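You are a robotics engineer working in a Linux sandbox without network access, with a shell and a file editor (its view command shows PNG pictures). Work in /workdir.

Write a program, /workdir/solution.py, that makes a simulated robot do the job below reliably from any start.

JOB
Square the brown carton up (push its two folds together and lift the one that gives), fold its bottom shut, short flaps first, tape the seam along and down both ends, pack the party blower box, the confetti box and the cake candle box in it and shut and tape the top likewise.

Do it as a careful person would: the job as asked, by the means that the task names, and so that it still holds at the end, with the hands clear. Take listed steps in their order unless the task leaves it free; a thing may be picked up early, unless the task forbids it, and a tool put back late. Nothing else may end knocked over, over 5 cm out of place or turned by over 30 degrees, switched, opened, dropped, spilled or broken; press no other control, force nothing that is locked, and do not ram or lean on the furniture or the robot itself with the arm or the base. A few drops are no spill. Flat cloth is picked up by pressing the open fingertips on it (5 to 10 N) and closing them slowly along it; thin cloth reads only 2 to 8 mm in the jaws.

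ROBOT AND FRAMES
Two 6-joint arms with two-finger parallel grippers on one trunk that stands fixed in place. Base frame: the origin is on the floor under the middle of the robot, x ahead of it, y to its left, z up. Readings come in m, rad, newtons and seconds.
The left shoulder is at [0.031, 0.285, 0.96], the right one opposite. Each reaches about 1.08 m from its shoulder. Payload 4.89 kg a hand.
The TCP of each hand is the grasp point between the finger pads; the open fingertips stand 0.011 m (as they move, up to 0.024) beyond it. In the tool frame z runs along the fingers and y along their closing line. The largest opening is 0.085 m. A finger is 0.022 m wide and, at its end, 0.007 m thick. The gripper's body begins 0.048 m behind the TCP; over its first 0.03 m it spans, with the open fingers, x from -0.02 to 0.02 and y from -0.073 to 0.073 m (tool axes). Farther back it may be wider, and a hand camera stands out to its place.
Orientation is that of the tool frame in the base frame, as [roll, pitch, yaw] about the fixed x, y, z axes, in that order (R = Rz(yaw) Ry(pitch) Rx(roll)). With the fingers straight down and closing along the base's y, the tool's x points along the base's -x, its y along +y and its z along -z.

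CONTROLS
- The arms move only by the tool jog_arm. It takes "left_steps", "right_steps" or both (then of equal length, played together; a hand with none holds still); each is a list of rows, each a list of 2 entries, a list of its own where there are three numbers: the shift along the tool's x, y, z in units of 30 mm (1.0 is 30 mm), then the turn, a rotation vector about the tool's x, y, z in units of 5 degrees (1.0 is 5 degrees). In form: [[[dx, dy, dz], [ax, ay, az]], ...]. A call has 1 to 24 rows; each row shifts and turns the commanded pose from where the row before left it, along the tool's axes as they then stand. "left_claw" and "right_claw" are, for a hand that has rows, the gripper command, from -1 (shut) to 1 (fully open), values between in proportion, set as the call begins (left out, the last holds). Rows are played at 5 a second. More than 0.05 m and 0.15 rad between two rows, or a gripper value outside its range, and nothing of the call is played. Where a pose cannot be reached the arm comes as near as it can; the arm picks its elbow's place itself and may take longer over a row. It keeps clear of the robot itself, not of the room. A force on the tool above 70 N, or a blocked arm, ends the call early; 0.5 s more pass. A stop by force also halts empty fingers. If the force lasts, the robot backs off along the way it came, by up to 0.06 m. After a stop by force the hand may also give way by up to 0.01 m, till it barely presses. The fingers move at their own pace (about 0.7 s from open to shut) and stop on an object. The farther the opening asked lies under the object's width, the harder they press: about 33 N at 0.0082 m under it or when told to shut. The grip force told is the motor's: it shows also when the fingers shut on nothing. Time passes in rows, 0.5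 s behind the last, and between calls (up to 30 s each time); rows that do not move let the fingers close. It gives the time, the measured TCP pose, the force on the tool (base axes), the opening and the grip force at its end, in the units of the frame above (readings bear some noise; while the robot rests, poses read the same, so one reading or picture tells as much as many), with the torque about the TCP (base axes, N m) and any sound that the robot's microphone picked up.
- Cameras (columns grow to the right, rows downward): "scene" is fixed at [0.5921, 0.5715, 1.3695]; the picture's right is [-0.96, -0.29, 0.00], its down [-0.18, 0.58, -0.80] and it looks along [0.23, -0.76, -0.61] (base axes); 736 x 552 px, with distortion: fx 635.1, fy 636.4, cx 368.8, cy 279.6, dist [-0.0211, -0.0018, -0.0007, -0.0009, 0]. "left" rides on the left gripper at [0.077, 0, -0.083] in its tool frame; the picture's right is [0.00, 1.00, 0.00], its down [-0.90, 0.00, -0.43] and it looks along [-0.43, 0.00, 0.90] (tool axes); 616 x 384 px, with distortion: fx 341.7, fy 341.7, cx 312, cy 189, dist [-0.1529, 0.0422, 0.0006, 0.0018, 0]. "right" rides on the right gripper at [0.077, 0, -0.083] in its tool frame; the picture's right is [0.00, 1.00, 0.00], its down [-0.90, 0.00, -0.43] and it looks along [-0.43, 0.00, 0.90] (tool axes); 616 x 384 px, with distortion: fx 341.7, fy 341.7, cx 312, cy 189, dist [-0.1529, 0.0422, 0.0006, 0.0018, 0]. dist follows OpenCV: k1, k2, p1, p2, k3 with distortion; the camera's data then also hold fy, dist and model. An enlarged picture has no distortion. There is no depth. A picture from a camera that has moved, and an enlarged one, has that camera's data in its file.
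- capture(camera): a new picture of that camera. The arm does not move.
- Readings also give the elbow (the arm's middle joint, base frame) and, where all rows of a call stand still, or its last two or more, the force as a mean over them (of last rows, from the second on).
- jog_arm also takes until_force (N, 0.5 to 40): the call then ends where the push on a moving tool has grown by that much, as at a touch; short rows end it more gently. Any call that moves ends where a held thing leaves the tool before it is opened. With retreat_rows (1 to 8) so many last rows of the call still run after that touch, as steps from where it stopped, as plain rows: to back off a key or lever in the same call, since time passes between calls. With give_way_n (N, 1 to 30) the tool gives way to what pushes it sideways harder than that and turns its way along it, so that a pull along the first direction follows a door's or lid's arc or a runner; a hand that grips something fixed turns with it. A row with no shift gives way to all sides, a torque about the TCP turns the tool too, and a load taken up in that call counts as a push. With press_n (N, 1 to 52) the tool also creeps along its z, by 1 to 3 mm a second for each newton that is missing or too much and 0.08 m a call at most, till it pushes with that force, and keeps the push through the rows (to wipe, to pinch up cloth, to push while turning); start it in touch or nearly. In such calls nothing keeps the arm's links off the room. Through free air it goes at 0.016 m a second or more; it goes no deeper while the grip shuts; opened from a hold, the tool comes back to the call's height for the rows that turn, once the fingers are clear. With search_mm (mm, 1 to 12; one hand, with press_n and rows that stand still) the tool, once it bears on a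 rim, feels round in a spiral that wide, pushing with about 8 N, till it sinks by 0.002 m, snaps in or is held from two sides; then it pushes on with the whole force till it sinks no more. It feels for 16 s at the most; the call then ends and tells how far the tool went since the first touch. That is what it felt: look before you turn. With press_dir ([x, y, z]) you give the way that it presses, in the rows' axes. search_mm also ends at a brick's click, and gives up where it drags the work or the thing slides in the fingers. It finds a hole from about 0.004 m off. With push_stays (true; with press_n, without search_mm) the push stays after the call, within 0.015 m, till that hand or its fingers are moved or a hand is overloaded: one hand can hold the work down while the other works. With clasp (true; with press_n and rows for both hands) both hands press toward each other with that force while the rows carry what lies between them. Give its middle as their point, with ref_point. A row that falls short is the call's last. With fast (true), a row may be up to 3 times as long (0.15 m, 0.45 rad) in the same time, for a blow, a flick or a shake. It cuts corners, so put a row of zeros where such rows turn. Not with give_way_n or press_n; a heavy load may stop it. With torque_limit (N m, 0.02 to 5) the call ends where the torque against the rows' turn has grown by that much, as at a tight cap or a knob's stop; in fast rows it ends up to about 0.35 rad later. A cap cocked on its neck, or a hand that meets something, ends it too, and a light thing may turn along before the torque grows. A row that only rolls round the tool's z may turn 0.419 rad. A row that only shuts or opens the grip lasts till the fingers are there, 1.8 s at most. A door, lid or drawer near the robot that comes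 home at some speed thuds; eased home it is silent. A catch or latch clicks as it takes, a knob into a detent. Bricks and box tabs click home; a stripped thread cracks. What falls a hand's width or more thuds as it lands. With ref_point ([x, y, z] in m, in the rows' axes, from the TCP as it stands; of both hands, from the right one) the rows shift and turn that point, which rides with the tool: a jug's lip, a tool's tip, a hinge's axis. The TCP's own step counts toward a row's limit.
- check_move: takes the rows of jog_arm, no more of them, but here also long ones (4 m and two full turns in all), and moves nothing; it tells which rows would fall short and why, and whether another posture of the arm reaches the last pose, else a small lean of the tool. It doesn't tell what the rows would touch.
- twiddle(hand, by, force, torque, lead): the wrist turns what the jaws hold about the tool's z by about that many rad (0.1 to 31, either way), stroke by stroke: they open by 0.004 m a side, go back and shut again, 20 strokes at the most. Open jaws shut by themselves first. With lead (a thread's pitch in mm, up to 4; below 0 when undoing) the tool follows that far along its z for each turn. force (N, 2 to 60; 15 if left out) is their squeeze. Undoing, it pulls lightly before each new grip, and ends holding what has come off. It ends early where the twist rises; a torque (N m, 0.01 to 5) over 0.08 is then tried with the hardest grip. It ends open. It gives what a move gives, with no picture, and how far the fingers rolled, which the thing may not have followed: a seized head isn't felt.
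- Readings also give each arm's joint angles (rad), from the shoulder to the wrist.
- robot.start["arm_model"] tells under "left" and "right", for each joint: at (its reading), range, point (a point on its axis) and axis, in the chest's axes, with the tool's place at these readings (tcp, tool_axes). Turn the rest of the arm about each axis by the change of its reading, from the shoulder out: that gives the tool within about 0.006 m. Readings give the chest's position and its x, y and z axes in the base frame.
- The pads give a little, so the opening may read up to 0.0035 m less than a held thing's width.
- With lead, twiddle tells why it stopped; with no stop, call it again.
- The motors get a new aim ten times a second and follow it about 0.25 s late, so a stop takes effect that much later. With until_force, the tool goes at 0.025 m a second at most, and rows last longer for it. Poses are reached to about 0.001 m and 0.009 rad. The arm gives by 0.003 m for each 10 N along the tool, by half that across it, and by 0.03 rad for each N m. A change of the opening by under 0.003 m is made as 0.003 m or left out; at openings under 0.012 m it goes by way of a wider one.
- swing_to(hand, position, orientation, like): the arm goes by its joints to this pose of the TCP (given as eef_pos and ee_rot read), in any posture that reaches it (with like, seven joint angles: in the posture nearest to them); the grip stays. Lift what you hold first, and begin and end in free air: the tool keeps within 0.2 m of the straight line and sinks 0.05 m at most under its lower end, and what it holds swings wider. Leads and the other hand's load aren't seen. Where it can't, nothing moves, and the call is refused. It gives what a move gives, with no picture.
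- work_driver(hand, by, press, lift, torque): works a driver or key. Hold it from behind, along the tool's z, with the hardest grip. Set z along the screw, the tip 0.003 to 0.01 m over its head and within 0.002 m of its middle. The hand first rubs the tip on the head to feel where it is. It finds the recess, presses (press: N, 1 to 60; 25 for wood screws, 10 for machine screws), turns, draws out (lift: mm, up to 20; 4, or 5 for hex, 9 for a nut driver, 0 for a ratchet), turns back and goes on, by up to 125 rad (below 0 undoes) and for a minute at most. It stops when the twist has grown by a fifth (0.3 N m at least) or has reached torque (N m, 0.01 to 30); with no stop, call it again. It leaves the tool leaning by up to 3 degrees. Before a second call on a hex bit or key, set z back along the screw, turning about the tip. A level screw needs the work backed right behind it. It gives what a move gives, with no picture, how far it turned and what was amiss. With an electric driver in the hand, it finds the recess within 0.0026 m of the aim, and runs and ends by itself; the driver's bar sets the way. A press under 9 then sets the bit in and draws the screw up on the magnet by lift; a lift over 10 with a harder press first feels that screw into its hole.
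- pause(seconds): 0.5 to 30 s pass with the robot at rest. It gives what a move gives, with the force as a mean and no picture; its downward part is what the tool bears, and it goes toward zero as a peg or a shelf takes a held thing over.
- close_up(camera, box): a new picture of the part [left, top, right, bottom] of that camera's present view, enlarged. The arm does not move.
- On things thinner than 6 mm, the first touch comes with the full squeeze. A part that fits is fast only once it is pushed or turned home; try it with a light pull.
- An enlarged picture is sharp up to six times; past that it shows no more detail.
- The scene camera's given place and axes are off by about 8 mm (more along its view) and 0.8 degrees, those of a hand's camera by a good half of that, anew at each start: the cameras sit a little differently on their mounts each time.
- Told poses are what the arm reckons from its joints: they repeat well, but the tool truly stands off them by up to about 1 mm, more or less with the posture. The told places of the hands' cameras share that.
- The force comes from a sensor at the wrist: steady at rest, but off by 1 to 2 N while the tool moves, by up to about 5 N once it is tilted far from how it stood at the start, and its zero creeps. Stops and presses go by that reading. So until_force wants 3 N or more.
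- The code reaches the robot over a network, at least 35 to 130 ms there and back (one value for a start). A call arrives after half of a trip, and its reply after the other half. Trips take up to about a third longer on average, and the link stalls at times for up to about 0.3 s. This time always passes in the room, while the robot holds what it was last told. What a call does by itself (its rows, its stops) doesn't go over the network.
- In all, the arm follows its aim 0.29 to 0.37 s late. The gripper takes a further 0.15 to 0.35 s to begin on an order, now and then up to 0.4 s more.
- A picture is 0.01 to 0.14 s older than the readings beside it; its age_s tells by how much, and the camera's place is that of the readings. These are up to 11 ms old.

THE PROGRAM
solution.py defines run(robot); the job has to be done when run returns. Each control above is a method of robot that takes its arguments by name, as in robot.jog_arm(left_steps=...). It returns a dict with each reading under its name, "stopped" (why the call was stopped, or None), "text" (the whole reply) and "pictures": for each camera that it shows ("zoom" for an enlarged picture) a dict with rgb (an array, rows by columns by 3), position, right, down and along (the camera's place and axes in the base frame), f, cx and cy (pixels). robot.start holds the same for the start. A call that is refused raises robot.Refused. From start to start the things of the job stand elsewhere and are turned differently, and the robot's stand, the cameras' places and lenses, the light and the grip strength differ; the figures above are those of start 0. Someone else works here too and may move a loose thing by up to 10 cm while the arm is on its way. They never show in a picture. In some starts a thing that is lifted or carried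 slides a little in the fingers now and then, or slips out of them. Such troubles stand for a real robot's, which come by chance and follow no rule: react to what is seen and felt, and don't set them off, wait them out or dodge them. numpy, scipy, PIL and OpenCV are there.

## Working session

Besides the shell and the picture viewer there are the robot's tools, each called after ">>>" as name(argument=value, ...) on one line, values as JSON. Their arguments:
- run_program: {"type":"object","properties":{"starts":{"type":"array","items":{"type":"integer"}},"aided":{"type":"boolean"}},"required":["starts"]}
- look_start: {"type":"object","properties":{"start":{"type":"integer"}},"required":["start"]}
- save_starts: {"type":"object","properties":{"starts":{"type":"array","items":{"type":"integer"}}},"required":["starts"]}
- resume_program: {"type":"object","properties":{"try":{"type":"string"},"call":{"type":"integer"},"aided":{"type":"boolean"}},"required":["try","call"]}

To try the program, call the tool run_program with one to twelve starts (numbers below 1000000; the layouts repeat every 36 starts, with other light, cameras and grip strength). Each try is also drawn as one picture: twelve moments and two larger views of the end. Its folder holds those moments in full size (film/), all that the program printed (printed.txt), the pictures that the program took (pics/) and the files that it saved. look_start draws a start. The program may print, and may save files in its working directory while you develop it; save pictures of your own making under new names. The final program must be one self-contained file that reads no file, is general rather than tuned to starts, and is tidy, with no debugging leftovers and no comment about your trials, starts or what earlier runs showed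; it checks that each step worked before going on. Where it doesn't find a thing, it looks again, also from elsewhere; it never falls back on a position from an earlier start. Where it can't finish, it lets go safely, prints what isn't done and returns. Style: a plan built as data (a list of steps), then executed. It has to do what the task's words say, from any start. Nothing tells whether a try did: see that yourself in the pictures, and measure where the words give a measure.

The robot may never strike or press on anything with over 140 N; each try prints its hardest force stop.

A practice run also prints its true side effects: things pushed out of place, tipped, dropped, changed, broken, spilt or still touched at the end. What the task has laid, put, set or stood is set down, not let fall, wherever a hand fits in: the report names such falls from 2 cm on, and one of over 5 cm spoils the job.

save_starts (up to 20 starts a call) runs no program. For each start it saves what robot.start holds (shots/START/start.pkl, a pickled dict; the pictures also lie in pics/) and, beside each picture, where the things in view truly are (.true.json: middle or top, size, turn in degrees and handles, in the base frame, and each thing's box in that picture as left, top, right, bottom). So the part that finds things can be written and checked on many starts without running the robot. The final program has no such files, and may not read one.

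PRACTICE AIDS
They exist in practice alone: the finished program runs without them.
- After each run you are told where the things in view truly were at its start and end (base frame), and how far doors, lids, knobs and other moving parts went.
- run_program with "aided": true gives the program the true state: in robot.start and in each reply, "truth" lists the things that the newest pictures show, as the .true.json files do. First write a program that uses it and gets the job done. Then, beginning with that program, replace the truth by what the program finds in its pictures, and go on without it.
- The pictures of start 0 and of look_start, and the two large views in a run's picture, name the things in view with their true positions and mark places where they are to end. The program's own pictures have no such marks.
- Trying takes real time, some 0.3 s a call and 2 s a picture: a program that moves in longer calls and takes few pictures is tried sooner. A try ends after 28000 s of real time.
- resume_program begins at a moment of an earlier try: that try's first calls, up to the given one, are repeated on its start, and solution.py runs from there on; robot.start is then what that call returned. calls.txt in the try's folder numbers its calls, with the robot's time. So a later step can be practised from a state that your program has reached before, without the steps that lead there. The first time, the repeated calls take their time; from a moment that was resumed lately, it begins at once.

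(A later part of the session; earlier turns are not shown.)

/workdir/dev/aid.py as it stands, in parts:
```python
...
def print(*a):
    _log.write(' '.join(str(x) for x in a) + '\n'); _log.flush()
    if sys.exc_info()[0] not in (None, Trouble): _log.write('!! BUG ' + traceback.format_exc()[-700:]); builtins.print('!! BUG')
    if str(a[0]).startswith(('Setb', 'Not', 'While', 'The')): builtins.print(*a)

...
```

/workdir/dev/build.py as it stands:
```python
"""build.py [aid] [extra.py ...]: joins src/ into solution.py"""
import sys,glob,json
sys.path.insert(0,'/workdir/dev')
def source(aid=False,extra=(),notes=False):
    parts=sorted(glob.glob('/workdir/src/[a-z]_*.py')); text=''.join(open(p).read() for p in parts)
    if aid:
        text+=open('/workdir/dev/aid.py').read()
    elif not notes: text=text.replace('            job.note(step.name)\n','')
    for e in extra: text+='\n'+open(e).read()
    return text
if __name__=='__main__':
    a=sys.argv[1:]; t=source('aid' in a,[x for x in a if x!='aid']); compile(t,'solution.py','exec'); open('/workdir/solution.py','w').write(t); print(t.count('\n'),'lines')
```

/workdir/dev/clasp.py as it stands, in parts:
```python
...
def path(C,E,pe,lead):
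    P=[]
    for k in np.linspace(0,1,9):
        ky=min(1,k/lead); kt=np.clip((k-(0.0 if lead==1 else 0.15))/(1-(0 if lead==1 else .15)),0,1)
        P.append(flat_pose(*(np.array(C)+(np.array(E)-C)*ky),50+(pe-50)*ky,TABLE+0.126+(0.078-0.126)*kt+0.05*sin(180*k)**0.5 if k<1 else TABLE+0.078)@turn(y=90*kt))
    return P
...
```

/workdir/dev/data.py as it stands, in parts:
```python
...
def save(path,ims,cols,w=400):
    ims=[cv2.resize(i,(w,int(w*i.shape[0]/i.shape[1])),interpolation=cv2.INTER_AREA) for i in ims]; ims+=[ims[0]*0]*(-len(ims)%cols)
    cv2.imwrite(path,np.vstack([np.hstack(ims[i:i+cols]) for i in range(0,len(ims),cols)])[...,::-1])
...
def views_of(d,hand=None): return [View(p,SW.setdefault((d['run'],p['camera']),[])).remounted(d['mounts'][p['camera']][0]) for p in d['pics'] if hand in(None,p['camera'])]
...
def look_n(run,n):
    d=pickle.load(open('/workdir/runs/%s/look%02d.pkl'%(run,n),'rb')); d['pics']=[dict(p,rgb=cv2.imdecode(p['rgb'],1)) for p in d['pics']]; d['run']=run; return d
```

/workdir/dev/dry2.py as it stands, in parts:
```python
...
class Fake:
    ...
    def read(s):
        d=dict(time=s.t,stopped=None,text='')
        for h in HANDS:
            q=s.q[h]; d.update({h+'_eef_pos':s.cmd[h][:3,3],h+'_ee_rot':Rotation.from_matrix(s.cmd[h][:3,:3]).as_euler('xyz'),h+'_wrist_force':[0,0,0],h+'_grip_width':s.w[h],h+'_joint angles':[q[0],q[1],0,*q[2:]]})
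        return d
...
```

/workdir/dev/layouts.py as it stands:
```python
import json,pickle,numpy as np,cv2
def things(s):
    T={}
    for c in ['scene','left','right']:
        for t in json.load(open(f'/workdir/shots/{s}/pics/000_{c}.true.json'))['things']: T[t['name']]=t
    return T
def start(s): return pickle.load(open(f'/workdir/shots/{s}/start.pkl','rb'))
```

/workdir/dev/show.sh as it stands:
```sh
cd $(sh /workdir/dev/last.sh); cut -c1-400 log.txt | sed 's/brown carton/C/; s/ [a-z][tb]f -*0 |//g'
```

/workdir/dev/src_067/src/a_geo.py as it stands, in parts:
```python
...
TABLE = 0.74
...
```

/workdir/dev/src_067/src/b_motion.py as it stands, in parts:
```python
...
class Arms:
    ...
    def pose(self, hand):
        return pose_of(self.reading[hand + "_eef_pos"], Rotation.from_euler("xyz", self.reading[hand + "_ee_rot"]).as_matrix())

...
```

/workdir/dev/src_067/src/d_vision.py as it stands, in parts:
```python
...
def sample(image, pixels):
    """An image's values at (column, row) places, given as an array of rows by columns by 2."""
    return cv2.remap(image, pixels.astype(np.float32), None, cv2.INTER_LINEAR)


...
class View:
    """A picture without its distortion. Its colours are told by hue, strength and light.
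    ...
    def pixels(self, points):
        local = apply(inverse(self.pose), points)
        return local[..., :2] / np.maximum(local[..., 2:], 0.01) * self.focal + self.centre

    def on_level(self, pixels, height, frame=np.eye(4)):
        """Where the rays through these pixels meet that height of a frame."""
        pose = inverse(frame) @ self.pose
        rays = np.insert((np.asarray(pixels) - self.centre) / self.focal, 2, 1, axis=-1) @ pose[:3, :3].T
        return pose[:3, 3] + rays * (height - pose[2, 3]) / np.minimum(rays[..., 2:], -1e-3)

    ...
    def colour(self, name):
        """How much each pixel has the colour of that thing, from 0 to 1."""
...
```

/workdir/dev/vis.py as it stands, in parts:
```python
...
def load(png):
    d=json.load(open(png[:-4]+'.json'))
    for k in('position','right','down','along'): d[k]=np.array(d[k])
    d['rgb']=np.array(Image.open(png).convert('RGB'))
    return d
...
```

>>> run_program(starts=[1081], aided=true)

```text
start 1081: the program ran to its end; ended at 32 s after 17 calls; force stops 0; side effects: none; picture: runs/068_start1081/film.png
truly, at the start (base frame, m): brown carton middle [0.749, -0.073, 0.742], turned -108.0 degrees; party blower box middle [0.797, 0.234, 0.768], turned -23.0 degrees; brown carton inside top [0.706, -0.06, 0.818], turned -108.0 degrees; confetti box middle [0.831, 0.323, 0.767], turned -19.0 degrees; cake candle box middle [0.762, 0.146, 0.763], turned -23.0 degrees; brown carton back bottom flap middle [0.619, -0.189, 0.751], turned to 0.0 degrees (shut 90.0, open 0.0); brown carton right bottom flap middle [0.612, -0.224, 0.744], turned to -0.0 degrees (shut 90.0, open 0.0); brown carton back wall middle [0.703, -0.216, 0.751], turned to 178.0 degrees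 (shut 90.0, open 0.0); brown carton right wall middle [0.693, -0.25, 0.744], turned to 2.0 degrees (shut 90.0, open 0.0); brown carton front bottom flap middle [0.664, -0.046, 0.742], turned to 0.0 degrees (shut 90.0, open 0.0); brown carton left bottom flap middle [0.679, -0.014, 0.748], turned to 0.0 degrees (shut 90.0, open 0.0); brown carton left wall middle [0.76, -0.04, 0.748], turned to 2.0 degrees (shut 90.0, open 0.0); brown carton back top flap middle [0.788, -0.243, 0.751], turned to 0.0 degrees (shut 90.0, open 0.0); brown carton right top flap middle [0.774, -0.275, 0.744], turned to -0.0 degrees (shut 90.0, open 0.0); brown carton front top flap middle [0.834, -0.1, 0.742], turned to 0.0 degrees (shut 90.0, open 0.0); brown carton left top flap middle [0.841, -0.065, 0.748], turned to 0.0 degrees (shut 90.0, open 0.0)
truly, at the end (base frame, m): party blower box middle [0.797, 0.234, 0.768], turned -23.0 degrees; brown carton inside top [0.706, -0.06, 0.818], turned -108.0 degrees; confetti box middle [0.831, 0.323, 0.767], turned -19.0 degrees; cake candle box middle [0.762, 0.146, 0.763], turned -23.0 degrees
truly, parts that move: brown carton back bottom flap turns from 90 (shut) to 0 (open) degrees: 0 at the start, 0 to 0 on the way, 0 at the end; brown carton right bottom flap turns from 90 (shut) to 0 (open) degrees: -0 at the start, -0 to -0 on the way, -0 at the end; brown carton back wall turns from 90 (shut) to 0 (open) degrees: 178 at the start, 178 to 178 on the way, 178 at the end; brown carton right wall turns from 90 (shut) to 0 (open) degrees: 2 at the start, 2 to 2 on the way, 2 at the end; brown carton front bottom flap turns from 90 (shut) to 0 (open) degrees: 0 at the start, 0 to 0 on the way, 0 at the end; brown carton left bottom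 flap turns from 90 (shut) to 0 (open) degrees: 0 at the start, 0 to 0 on the way, 0 at the end; brown carton left wall turns from 90 (shut) to 0 (open) degrees: 2 at the start, 2 to 2 on the way, 2 at the end; brown carton back top flap turns from 90 (shut) to 0 (open) degrees: 0 at the start, 0 to 0 on the way, 0 at the end
```

```bash
cd /workdir && cat > /tmp/l8.py <<'EOF'
exec(open('/workdir/dev/data.py').read())
P=pickle.load(open('/workdir/runs/068_start1081/room.pkl','rb')); V=[View(dict(p,rgb=cv2.imdecode(p['rgb'],1)),[]) for p in P]
if __name__=='__main__':
    save('/workdir/v/a.png',[np.uint8(np.clip(v.rgb,0,255)) for v in V],3,w=616)
    for v in V: print(v.pose[:3,3])
EOF
python3 /tmp/l8.py
```

```text
[ 0.619 -0.35   1.25 ]
[ 0.5   -0.3    1.149]
[ 0.75  -0.451  1.15 ]
[ 0.6  -0.35  1.2 ]
[ 0.799 -0.35   1.199]
[0.599 0.101 1.2  ]
[0.6   0.101 1.199]
```

View /workdir/v/a.png

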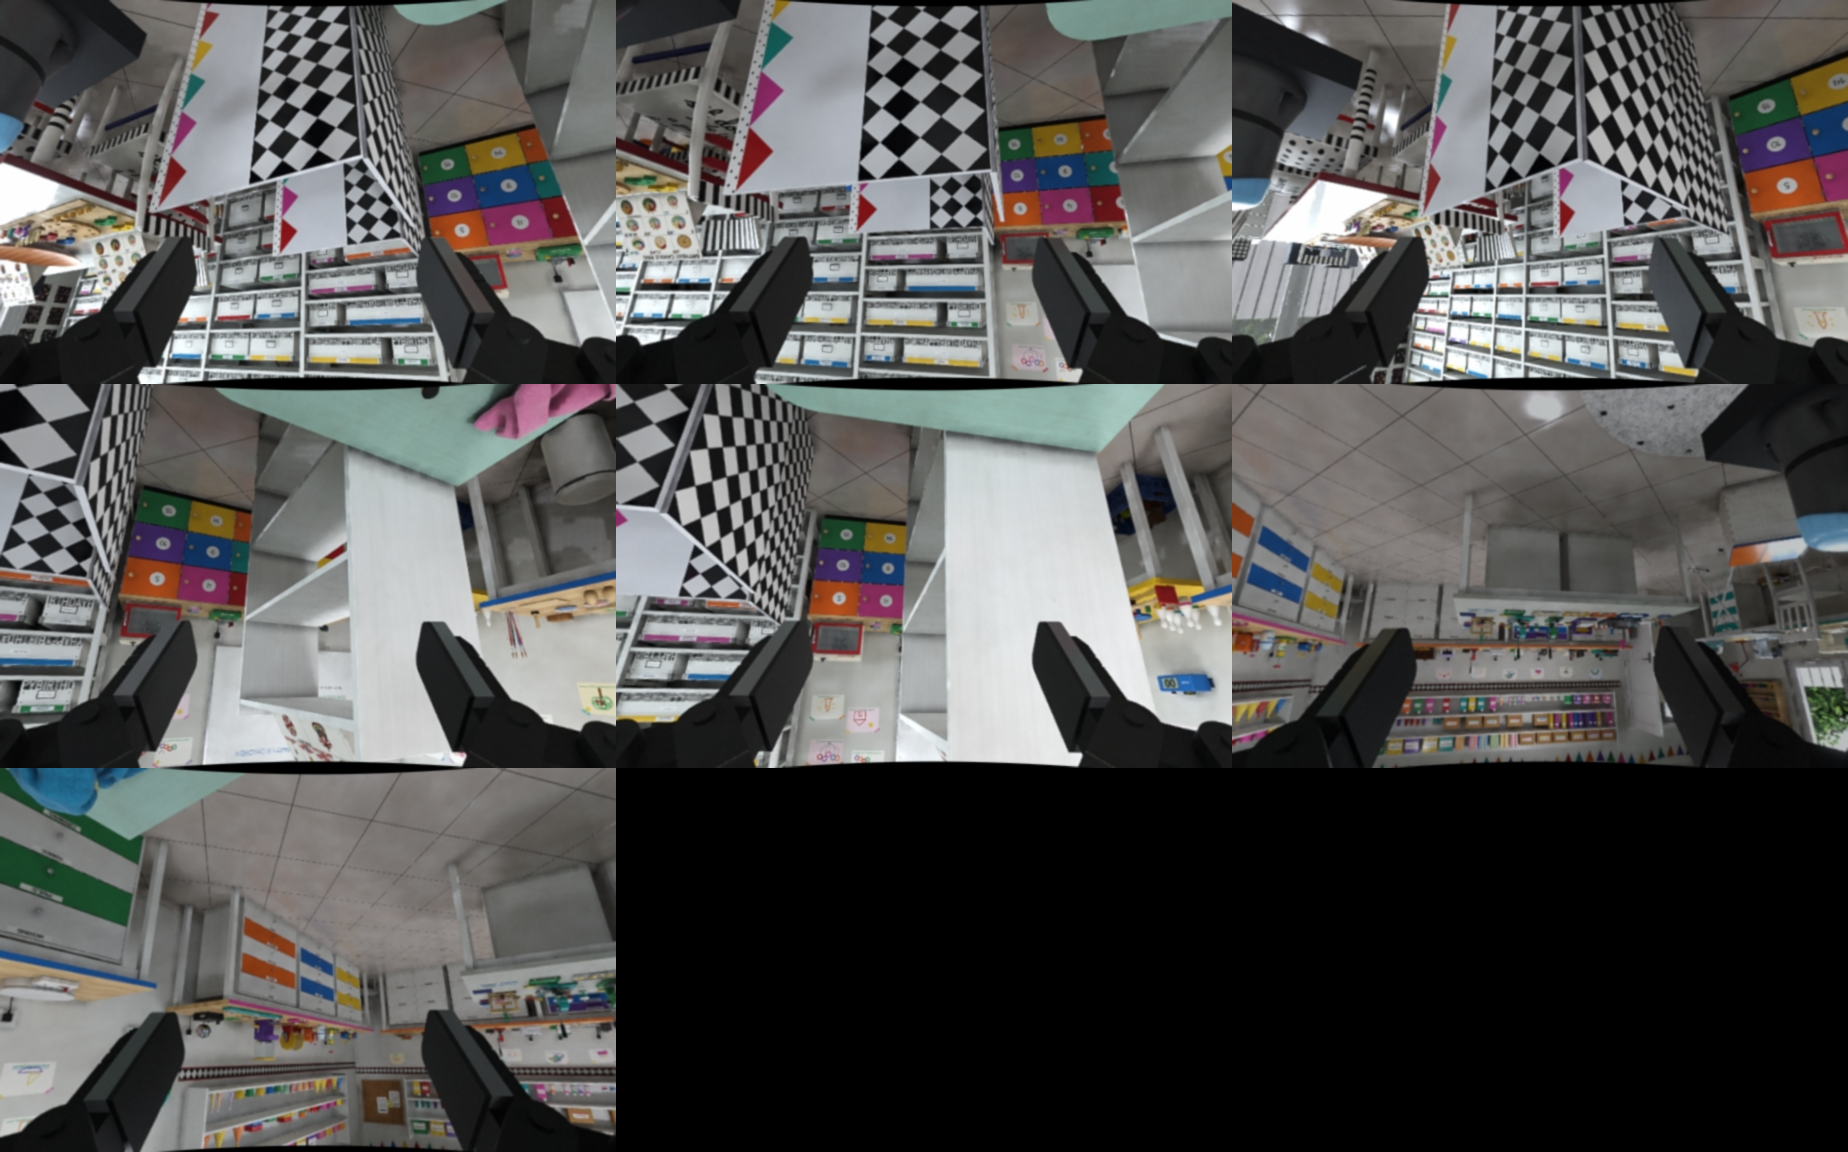

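```bash
cd /workdir && cat > /tmp/l9.py <<'EOF'
exec(open('/tmp/l8.py').read().split("if __name__")[0])
def tri(obs):
    r=least_squares(lambda p:np.concatenate([V[k].pixels(p)-px for k,px in obs]),[0.4,-0.8,0.9]); return r.x.round(3),np.abs(r.fun).max().round(1)
print(tri([(0,(363,157)),(1,(376,170)),(2,(348,160))]))
print(tri([(0,(149,210)),(1,(108,194)),(2,(188,215))]))
print(tri([(0,(420,250)),(2,(498,235))]))
print('shelf',[V[k].on_level(np.array(px,float),0.74).round(3) for k,px in ((3,(346,64)),(4,(329,48)),(3,(458,100)),(4,(483,68)))])
print('shelf board',tri([(3,(347,172)),(4,(329,170))]))
# table ends in each layout
import json
from layouts import things
for r in sorted(glob.glob('/workdir/runs/067_*'))+sorted(glob.glob('/workdir/runs/064_*')):
    d=look_n(r.split('/')[-1],1); v=views_of(d,'right')[0]; w=d['after']; ys=np.arange(-0.6,-1.0,-0.005)
    c=sample(np.float32(v.colour('table')),v.pixels(np.column_stack([np.full(len(ys),w['edge']+0.13),ys,np.full(len(ys),TABLE)]))[None])[0]
    print(int(r[-4:])%36,'edge %.3f left %.3f right %.3f'%(w['edge'],w['left_end'],ys[np.argmax(np.cumsum(c-0.5))]),end=' | ')
EOF
python3 /tmp/l9.py
```

```text
(array([ 0.476, -0.805,  0.952]), np.float64(0.7))
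(array([-0.092, -0.807,  0.942]), np.float64(1.7))
(array([ 0.419, -1.721,  0.917]), np.float64(7.4))
shelf [array([ 0.902, -0.798,  0.74 ]), array([ 0.906, -0.791,  0.74 ]), array([ 1.218, -0.784,  0.74 ]), array([ 1.223, -0.788,  0.74 ])]
shelf board (array([ 0.909, -0.823,  0.975]), np.float64(1.0))
0 edge 0.630 left 0.290 right -0.895 | 1 edge 0.580 left 0.390 right -0.790 | 2 edge 0.628 left 0.340 right -0.845 | 3 edge 0.580 left 0.290 right -0.895 | 4 edge 0.578 left 0.340 right -0.845 | 5 edge 0.675 left 0.390 right -0.790 | 6 edge 0.578 left 0.340 right -0.845 | 7 edge 0.580 left 0.240 right -0.930 | 8 edge 0.675 left 0.290 right -0.890 | 9 edge 0.578 left 0.290 right -0.865 | 10 edge 0.578 left 0.345 right -0.840 | 11 edge 0.580 left 0.285 right -0.885 | 1 edge 0.578 left 0.395 right -0.790 | 3 edge 0.578 left 0.290 right -0.880 | 4 edge 0.580 left 0.335 right -0.835 | 6 edge 0.578 left 0.340 right -0.835 | 7 edge 0.580 left 0.230 right -0.925 | 9 edge 0.578 left 0.285 right -0.895 | 10 edge 0.578 left 0.335 right -0.830 | 12 edge 0.578 left 0.340 right -0.835 | 13 edge 0.578 left 0.395 right -0.735 | 15 edge 0.675 left 0.330 right -0.840 | 16 edge 0.580 left 0.340 right -0.835 | 18 edge 0.628 left 0.340 right -0.850 | 
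```

```bash
cd /workdir && cat > /tmp/s1.py <<'EOF'
exec(open('/workdir/dev/data.py').read())
for r in sorted(glob.glob('/workdir/runs/05[1-9]_*')+glob.glob('/workdir/runs/06[047]_*')):
    if not os.path.exists(r+'/log.txt'): continue
    L=open(r+'/log.txt').read().split('\n')
    ks=[i for i,l in enumerate(L) if l.startswith('Setback') and ('slipped' in l or 'swivelled' in l)]
    for k in ks:
        prev=next((l for l in L[k::-1] if l.startswith('    ~') and 'back_off' not in l),'')
        sv=next((l for l in L[k:] if l.startswith('  survey')),'')
        what=L[k].split('trying to ')[1]
        print(r[-13:],what[:75],'|',prev[6:32],'|',sv[20:75] if 'gun' in what else '', '|',L[-2][:12])
EOF
python3 /tmp/s1.py
```

```text
/051_start132 tape the bottom: the tape gun's handle has slipped out of the fingers. |  | gun [-1.9 -4.6  0.  -1.4]  party [-1.  -1.2  0.5 -0.2]  | The carton i
/051_start132 pack the party blower box: the party blower box has slipped out of the fing |  |  | The carton i
052_start1009 pack the confetti box: the confetti box has slipped out of the fingers. |  |  | The carton i
052_start1009 tape the top: the tape gun's handle has slipped out of the fingers. |  | gun [-1.  -0.4  0.  -0.8]  | The carton i
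052_start1011 tape the bottom: the tape gun's handle has slipped out of the fingers. |  | gun [ 2.3 -3.3  0.  -1. ]  party [ 3.  -1.9  0.5 -1.1]  | Not done: ta
052_start1011 tape the bottom: the tape gun's handle has slipped out of the fingers. |  | gun [ 0.6 -4.   0.  -1. ]  party [ 2.8 -1.7  0.5 -1.5]  | Not done: ta
052_start1011 tape the bottom: the tape gun's handle has slipped out of the fingers. |  | gun [-25.5 -64.3   0.  -21. ] tilt 90 up 1.0 party [ 3. | Not done: ta
052_start1013 put the tape gun back after the bottom: the tape gun's handle has slipped o |  | gun [2.3 1.7 0.  0.6]  party [-5.3 -0.6  0.5  0. ]  con | Not done: sp
052_start1016 tape the top: the tape gun's handle has slipped out of the fingers. |  | gun [  6.5  53.2 -16.7   1.2] tilt 90 up 0.0 | Not done: ta
052_start1020 pack the party blower box: the party blower box has slipped out of the fing |  |  | The carton i
052_start1031 put the tape gun back after the bottom: the tape gun's handle has slipped o |  | gun n o   t r u t h party [-1.9  2.8  0.5  1.5]  confe  | Not done: pu
057_start1024 tape the top: the tape gun has swivelled in the fingers. |  | gun [-0.4 -5.4  0.  -1.2]  | The carton i
057_start1029 tape the top: the tape gun has swivelled in the fingers. |  | gun [ 0.7 -3.9  0.  -1.5]  | The carton i
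059_start1012 tape the bottom: the tape gun has slipped out of the fingers. | 127 take_gun:1360 r [-1.9  | gun [-1.2 -4.2  0.  -1.4]  party [ 2.4 -4.8  0.5 -0.4]  | The carton i
059_start1015 tape the bottom: the tape gun has slipped out of the fingers. | 148 take_gun:1360 r [ 1.1  | gun [-0.1 -5.1  0.  -1.5]  party [-4.  -0.5  0.5  0. ]  | The carton i
059_start1015 tape the top: the tape gun has swivelled in the fingers. | 390 travel:383 r [ 1.  -1. | gun [-0.6 -0.8  0.  -1. ]  | The carton i
059_start1017 tape the bottom: the tape gun has slipped out of the fingers. | 130 take_gun:1360 r [ 1.6  | gun [-0.  2.  0.  0.]  party [-0.3  1.3  0.5  0.5]  con | The carton i
060_start1044 pack the party blower box: the party blower box has slipped out of the fing | 726 pick_box:1589 r [-1.   |  | Not done: pa
060_start1044 pack the party blower box: the party blower box has slipped out of the fing | 752 pick_box:1589 r [-0.4  |  | Not done: pa
060_start1044 pack the party blower box: the party blower box has slipped out of the fing | 802 pick_box:1589 r [-0.5  |  | Not done: pa
060_start1044 pack the party blower box: the party blower box has slipped out of the fing | 828 pick_box:1589 r [-0.6  |  | Not done: pa
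060_start1044 pack the party blower box: the party blower box has slipped out of the fing | 854 pick_box:1589 r [-0.6  |  | Not done: pa
060_start1049 tape the bottom: the tape gun has slipped out of the fingers. | 127 travel:383 r [-1.8  0. | gun [-24.2  46.3 116.3  -2.9] tilt 90 up 0.0 party [-1. | Not done: pa
060_start1071 tape the bottom: the tape gun has slipped out of the fingers. | 128 take_gun:1370 r [ 0.2  | gun [-2.8 -6.9  0.  -1.9]  party [-1.3 -0.3  0.5  0. ]  | Not done: pa
064_start1054 tape the bottom: the tape gun has slipped out of the fingers. | 130 tape_seam:1469 r [ 1.9 | gun [-29.1  52.1 116.3   3. ] tilt 90 up 0.0 party [-3. | Not done: ta
064_start1056 tape the bottom: the tape gun has slipped out of the fingers. | 126 take_gun:1383 r [ 0.9  | gun [-0.7 -1.2  0.  -0.1]  party [ 1.8 -1.6  0.5  0.2]  | Not done: ta
064_start1056 tape the top: the tape gun has slipped out of the fingers. | 406 travel:384 r [ 0.5  1. |  | Not done: ta
067_start1080 pack the party blower box: the party blower box has slipped out of the fing | 426 pick_box:1697 l [ 0.   |  | Not done: pa
067_start1081 put the tape gun back after the bottom: the tape gun has slipped out of the | 166 put_down:1434 r [-0.4  | gun [ -0.  101.5   0.   -0.2] tilt 176 up -1.0 party [- | Not done: pu
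067_start1086 tape the bottom: the tape gun has slipped out of the fingers. | 133 tape_seam:1556 r [ 1.1 | gun [-41.3  49.4 116.3  -0.5] tilt 90 up 0.0 party [-1. | Not done: ta
067_start1087 pack the party blower box: the party blower box has slipped out of the fing | 317 pick_box:1697 r [-0.4  |  | Not done: pa
067_start1091 pack the confetti box: the confetti box has slipped out of the fingers. | 315 pick_box:1697 r [ 0.4  |  | The carton i
```

```bash
cd /workdir && for s in 1080 1082 1084 1085 1087 1089 1090; do echo "=== $s"; grep -E "^(Setback.*(INJ|between|push|slipped|seen how)|  study|   take the .* box|#.*fold the top)" runs/067_start$s/log.txt | sed 's/Setback while trying to pack the [a-z ]*box//' | cut -c1-150 | uniq | head -14; done
```

```text
=== 1080
  study party blower box views 4 at [799.  69. 774.] h 50 tilt 17 err [ 1. -0.  6.] yaw 0 true tilt 0 
  study party blower box views 4 at [771.  93. 776.] h 50 tilt 0 err [ 1. -0.  8.] yaw 0 true tilt 0 
   take the party blower box 0.0324 1.8 [ 0.2 -0.3  6.3]
: the party blower box has slipped out of the fingers.
  study party blower box views 4 at [771.  91. 768.] h 35 tilt 0 err [ 0. -2.  0.] yaw 0 true tilt 0 
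   take the party blower box 0.0495 6.1 [-0.1  0.   0.5]
   take the confetti box 0.0515 6.0 [-0.1 -0.7  0.7]
: INJECTED drop of the confetti box at 0.59, [ 778. -125. 1002.].
  study confetti box views 4 at [ 705. -134.  801.] h 52 tilt 40 err [ 1.  1. 11.] yaw 5 true tilt 90 in carton
  study confetti box views 4 at [ 750. -207.  804.] h 80 tilt 42 err [ 2.  4. 14.] yaw 90 true tilt 90 in carton
: the confetti box was not between the fingers, which read 0.048 m.
  study confetti box views 4 at [ 749. -210.  798.] h 80 tilt 42 err [ 3. -1.  8.] yaw 89 true tilt 90 in carton
: the confetti box was not between the fingers, which read 0.048 m.
  study confetti box views 4 at [ 742. -202.  800.] h 52 tilt 42 err [ 2.  1. 11.] yaw 8 true tilt 90 in carton
=== 1082
   take the party blower box 0.0493 15.4 [-0.9 -0.8  2. ]
   take the confetti box 0.0512 15.1 [-0.1 -0.4  0.3]
: INJECTED drop of the confetti box at 1.00, [ 747. -185.  980.].
  study confetti box views 4 at [ 736. -195.  796.] h 32 tilt 0 err [ 0. -2.  0.] yaw -2 true tilt 0 in carton
  study cake candle box views 4 at [818. 161. 763.] h 24 tilt 0 err [-1. -3.  0.] yaw 1 true tilt 0 
   take the cake candle box 0.044 12.8 [ 0.2 -0.6  1.4]
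: INJECTED drop of the cake candle box at 1.00, [ 728. -207.  974.].
  study cake candle box views 4 at [ 746. -257.  784.] h 45 tilt 0 err [-4. -3. 14.] yaw -1 true tilt 90 in carton
: a push met nothing.
  study cake candle box views 4 at [ 748. -256.  782.] h 45 tilt 0 err [-2. -2. 12.] yaw -1 true tilt 90 in carton
: a push met nothing.
  study cake candle box views 4 at [ 747. -256.  782.] h 45 tilt 0 err [-3. -2. 12.] yaw -1 true tilt 90 in carton
  study cake candle box views 4 at [ 758. -242.  787.] h 45 tilt 20 err [-1. -3. 17.] yaw 0 true tilt 90 in carton
: a push met nothing.
=== 1084
  study party blower box views 4 at [812. 171. 768.] h 35 tilt 0 err [-1. -1.  0.] yaw 1 true tilt 0 
   take the party blower box 0.0493 13.7 [0.2 0.  0.5]
   take the party blower box 0.0493 13.3 [0.4 0.2 0.8]
: INJECTED drop of the party blower box at 0.49, [ 793. -112. 1004.].
  study party blower box views 4 at [ 669. -215.  806.] h 120 tilt 29 err [-0. -4. -0.] yaw 81 true tilt 123 in carton
  study party blower box views 4 at [ 751. -184.  808.] h 120 tilt 30 err [-1. -5.  2.] yaw 80 true tilt 123 in carton
  study party blower box views 4 at [ 816. -133.  808.] h 120 tilt 31 err [-4. -3.  2.] yaw 88 true tilt 123 in carton
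  study party blower box views 4 at [862. -91. 808.] h 120 tilt 30 err [ 0. -4.  2.] yaw -80 true tilt 123 in carton
  study party blower box views 2 at [887. -68. 803.] h 120 tilt 26 err [-5. -4. -0.] yaw -5 true tilt 123 in carton
  study party blower box views 4 at [ 890. -100.  761.] h 35 tilt 0 err [-2.  0. -4.] yaw -2 true tilt 180 in carton
  study party blower box views 4 at [ 896. -103.  761.] h 35 tilt 19 err [ 4. -3. -4.] yaw 4 true tilt 180 in carton
  study party blower box views 4 at [ 891. -101.  761.] h 35 tilt 0 err [-1. -1. -4.] yaw 1 true tilt 180 in carton
  study party blower box views 4 at [ 890. -100.  761.] h 35 tilt 0 err [-2. -0. -4.] yaw 0 true tilt 180 in carton
  study party blower box views 4 at [ 892. -101.  761.] h 35 tilt 0 err [-0. -1. -4.] yaw 1 true tilt 180 in carton
=== 1085
   take the party blower box 0.0492 11.5 [0.6 0.5 0.2]
   take the party blower box 0.0492 12.5 [ 0.8 -0.4  1.3]
: INJECTED drop of the party blower box at 0.48, [ 759. -202. 1135.].
  study party blower box views 4 at [ 795. -204.  770.] h 50 tilt 0 err [ 1.  2. -2.] yaw 1 true tilt 87 in carton
   take the party blower box 0.0343 11.1 [ 0.8  0.6 -0.4]
  study party blower box views 4 at [912. -31. 758.] h 35 tilt 0 err [0. 1. 0.] yaw -1 true tilt 0 
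  study party blower box views 4 at [918.   7. 758.] h 35 tilt 0 err [0. 1. 0.] yaw 1 true tilt 0 
   take the party blower box 0.0492 12.7 [0.1 0.9 0. ]
   take the confetti box 0.0512 13.0 [0.6 0.4 1.8]
   take the confetti box 0.0516 13.0 [0.5 0.8 2.9]
   take the cake candle box 0.0439 8.7 [ 0.5  0.  -0.5]
   take the cake candle box 0.0439 9.6 [1.6 1.3 3. ]
: INJECTED drop of the cake candle box at 1.00, [ 777. -196.  972.].
  study cake candle box views 4 at [ 782. -190.  827.] h 24 tilt 35 err [-0. -1.  4.] yaw 1 true tilt 0 in carton
=== 1087
   take the party blower box 0.0491 9.6 [-0.1  0.1  0. ]
: INJECTED drop of the party blower box at 0.98, [ 713. -248. 1022.].
  study party blower box views 4 at [ 707. -256.  770.] h 50 tilt 0 err [ 3. -0.  8.] yaw -3 true tilt 0 in carton
: the party blower box was not between the fingers, which read 0.031 m.
  study party blower box views 4 at [ 706. -257.  770.] h 50 tilt 0 err [ 1. -1.  8.] yaw -1 true tilt 0 in carton
   take the party blower box 0.0321 2.1 [-0.3  0.8  7.9]
: the party blower box has slipped out of the fingers.
  study party blower box views 4 at [ 706. -257.  770.] h 50 tilt 0 err [ 1. -0.  8.] yaw -1 true tilt 0 in carton
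: the party blower box was not between the fingers, which read 0.032 m.
  study party blower box views 4 at [ 707. -256.  770.] h 50 tilt 0 err [ 2. -0.  8.] yaw -0 true tilt 0 in carton
: the party blower box was not between the fingers, which read 0.030 m.
  study party blower box views 4 at [ 705. -256.  770.] h 50 tilt 0 err [ 0. -0.  8.] yaw -0 true tilt 0 in carton
: the party blower box was not between the fingers, which read 0.048 m.
  study party blower box views 4 at [ 707. -258.  770.] h 50 tilt 0 err [ 0. -1.  8.] yaw 0 true tilt 0 in carton
=== 1089
   take the party blower box 0.0492 13.5 [ 0.2  0.7 -0.5]
: INJECTED drop of the party blower box at 0.50, [ 744. -141. 1054.].
  study party blower box views 4 at [ 718. -244.  770.] h 50 tilt 0 err [ 4.  4. -2.] yaw 1 true tilt 90 in carton
  study party blower box views 4 at [ 702. -245.  770.] h 50 tilt 0 err [ 4.  4. -3.] yaw 1 true tilt 90 in carton
  study party blower box views 4 at [ 706. -262.  770.] h 50 tilt 0 err [ 4.  4. -3.] yaw 0 true tilt 90 in carton
  study party blower box views 4 at [ 709. -275.  770.] h 50 tilt 0 err [ 4.  5. -3.] yaw 0 true tilt 90 in carton
  study party blower box views 4 at [ 712. -291.  770.] h 50 tilt 0 err [ 4.  5. -3.] yaw 0 true tilt 90 in carton
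  study party blower box views 4 at [ 697. -297.  770.] h 50 tilt 0 err [ 5.  4. -3.] yaw 0 true tilt 90 in carton
  study party blower box views 4 at [ 700. -312.  770.] h 50 tilt 0 err [ 5.  4. -3.] yaw 0 true tilt 90 in carton
  study party blower box views 4 at [ 703. -328.  770.] h 50 tilt 0 err [ 4.  5. -3.] yaw -0 true tilt 90 in carton
  study party blower box views 2 at [ 703. -342.  770.] h 50 tilt 0 err [ 1.  6. -3.] yaw -1 true tilt 90 in carton
  study party blower box views 4 at [ 690. -343.  770.] h 50 tilt 0 err [ 4.  4. -2.] yaw -0 true tilt 90 in carton
  study party blower box views 4 at [ 691. -342.  770.] h 50 tilt 0 err [ 5.  5. -3.] yaw 0 true tilt 90 in carton
  study party blower box views 2 at [ 692. -358.  770.] h 50 tilt 0 err [ 3.  4. -3.] yaw 0 true tilt 90 in carton
=== 1090
   take the party blower box 0.0491 14.9 [0.4 0.3 0.6]
   take the confetti box 0.0511 14.7 [0.4 0.1 0.8]
: INJECTED drop of the confetti box at 0.35, [761.  75. 947.].
  study confetti box views 4 at [724.  54. 766.] h 52 tilt 0 err [5. 5. 0.] yaw 3 true tilt 90 
   take the confetti box 0.0316 17.9 [-0.1  0.2  0.3]
  study confetti box views 4 at [763. 167. 767.] h 32 tilt 0 err [2. 3. 0.] yaw -0 true tilt 180 
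   take the confetti box 0.0511 13.9 [0.6 0.4 1. ]
   take the cake candle box 0.0437 12.5 [1.3 0.7 3.3]
: INJECTED drop of the cake candle box at 0.89, [ 679. -243. 1121.].
  study cake candle box views 4 at [ 764. -255.  764.] h 24 tilt 21 err [7. 4. 5.] yaw -2 true tilt 180 in carton
  study cake candle box views 4 at [ 760. -251.  764.] h 24 tilt 21 err [7. 4. 5.] yaw -1 true tilt 180 in carton
  study cake candle box views 4 at [ 751. -247.  766.] h 24 tilt 20 err [4. 1. 6.] yaw -1 true tilt 180 in carton
  study cake candle box views 4 at [ 747. -231.  766.] h 24 tilt 18 err [3. 0. 7.] yaw -1 true tilt 180 in carton
  study cake candle box views 4 at [ 733. -241.  770.] h 24 tilt 18 err [ 2.  1. 11.] yaw -2 true tilt 180 in carton
```

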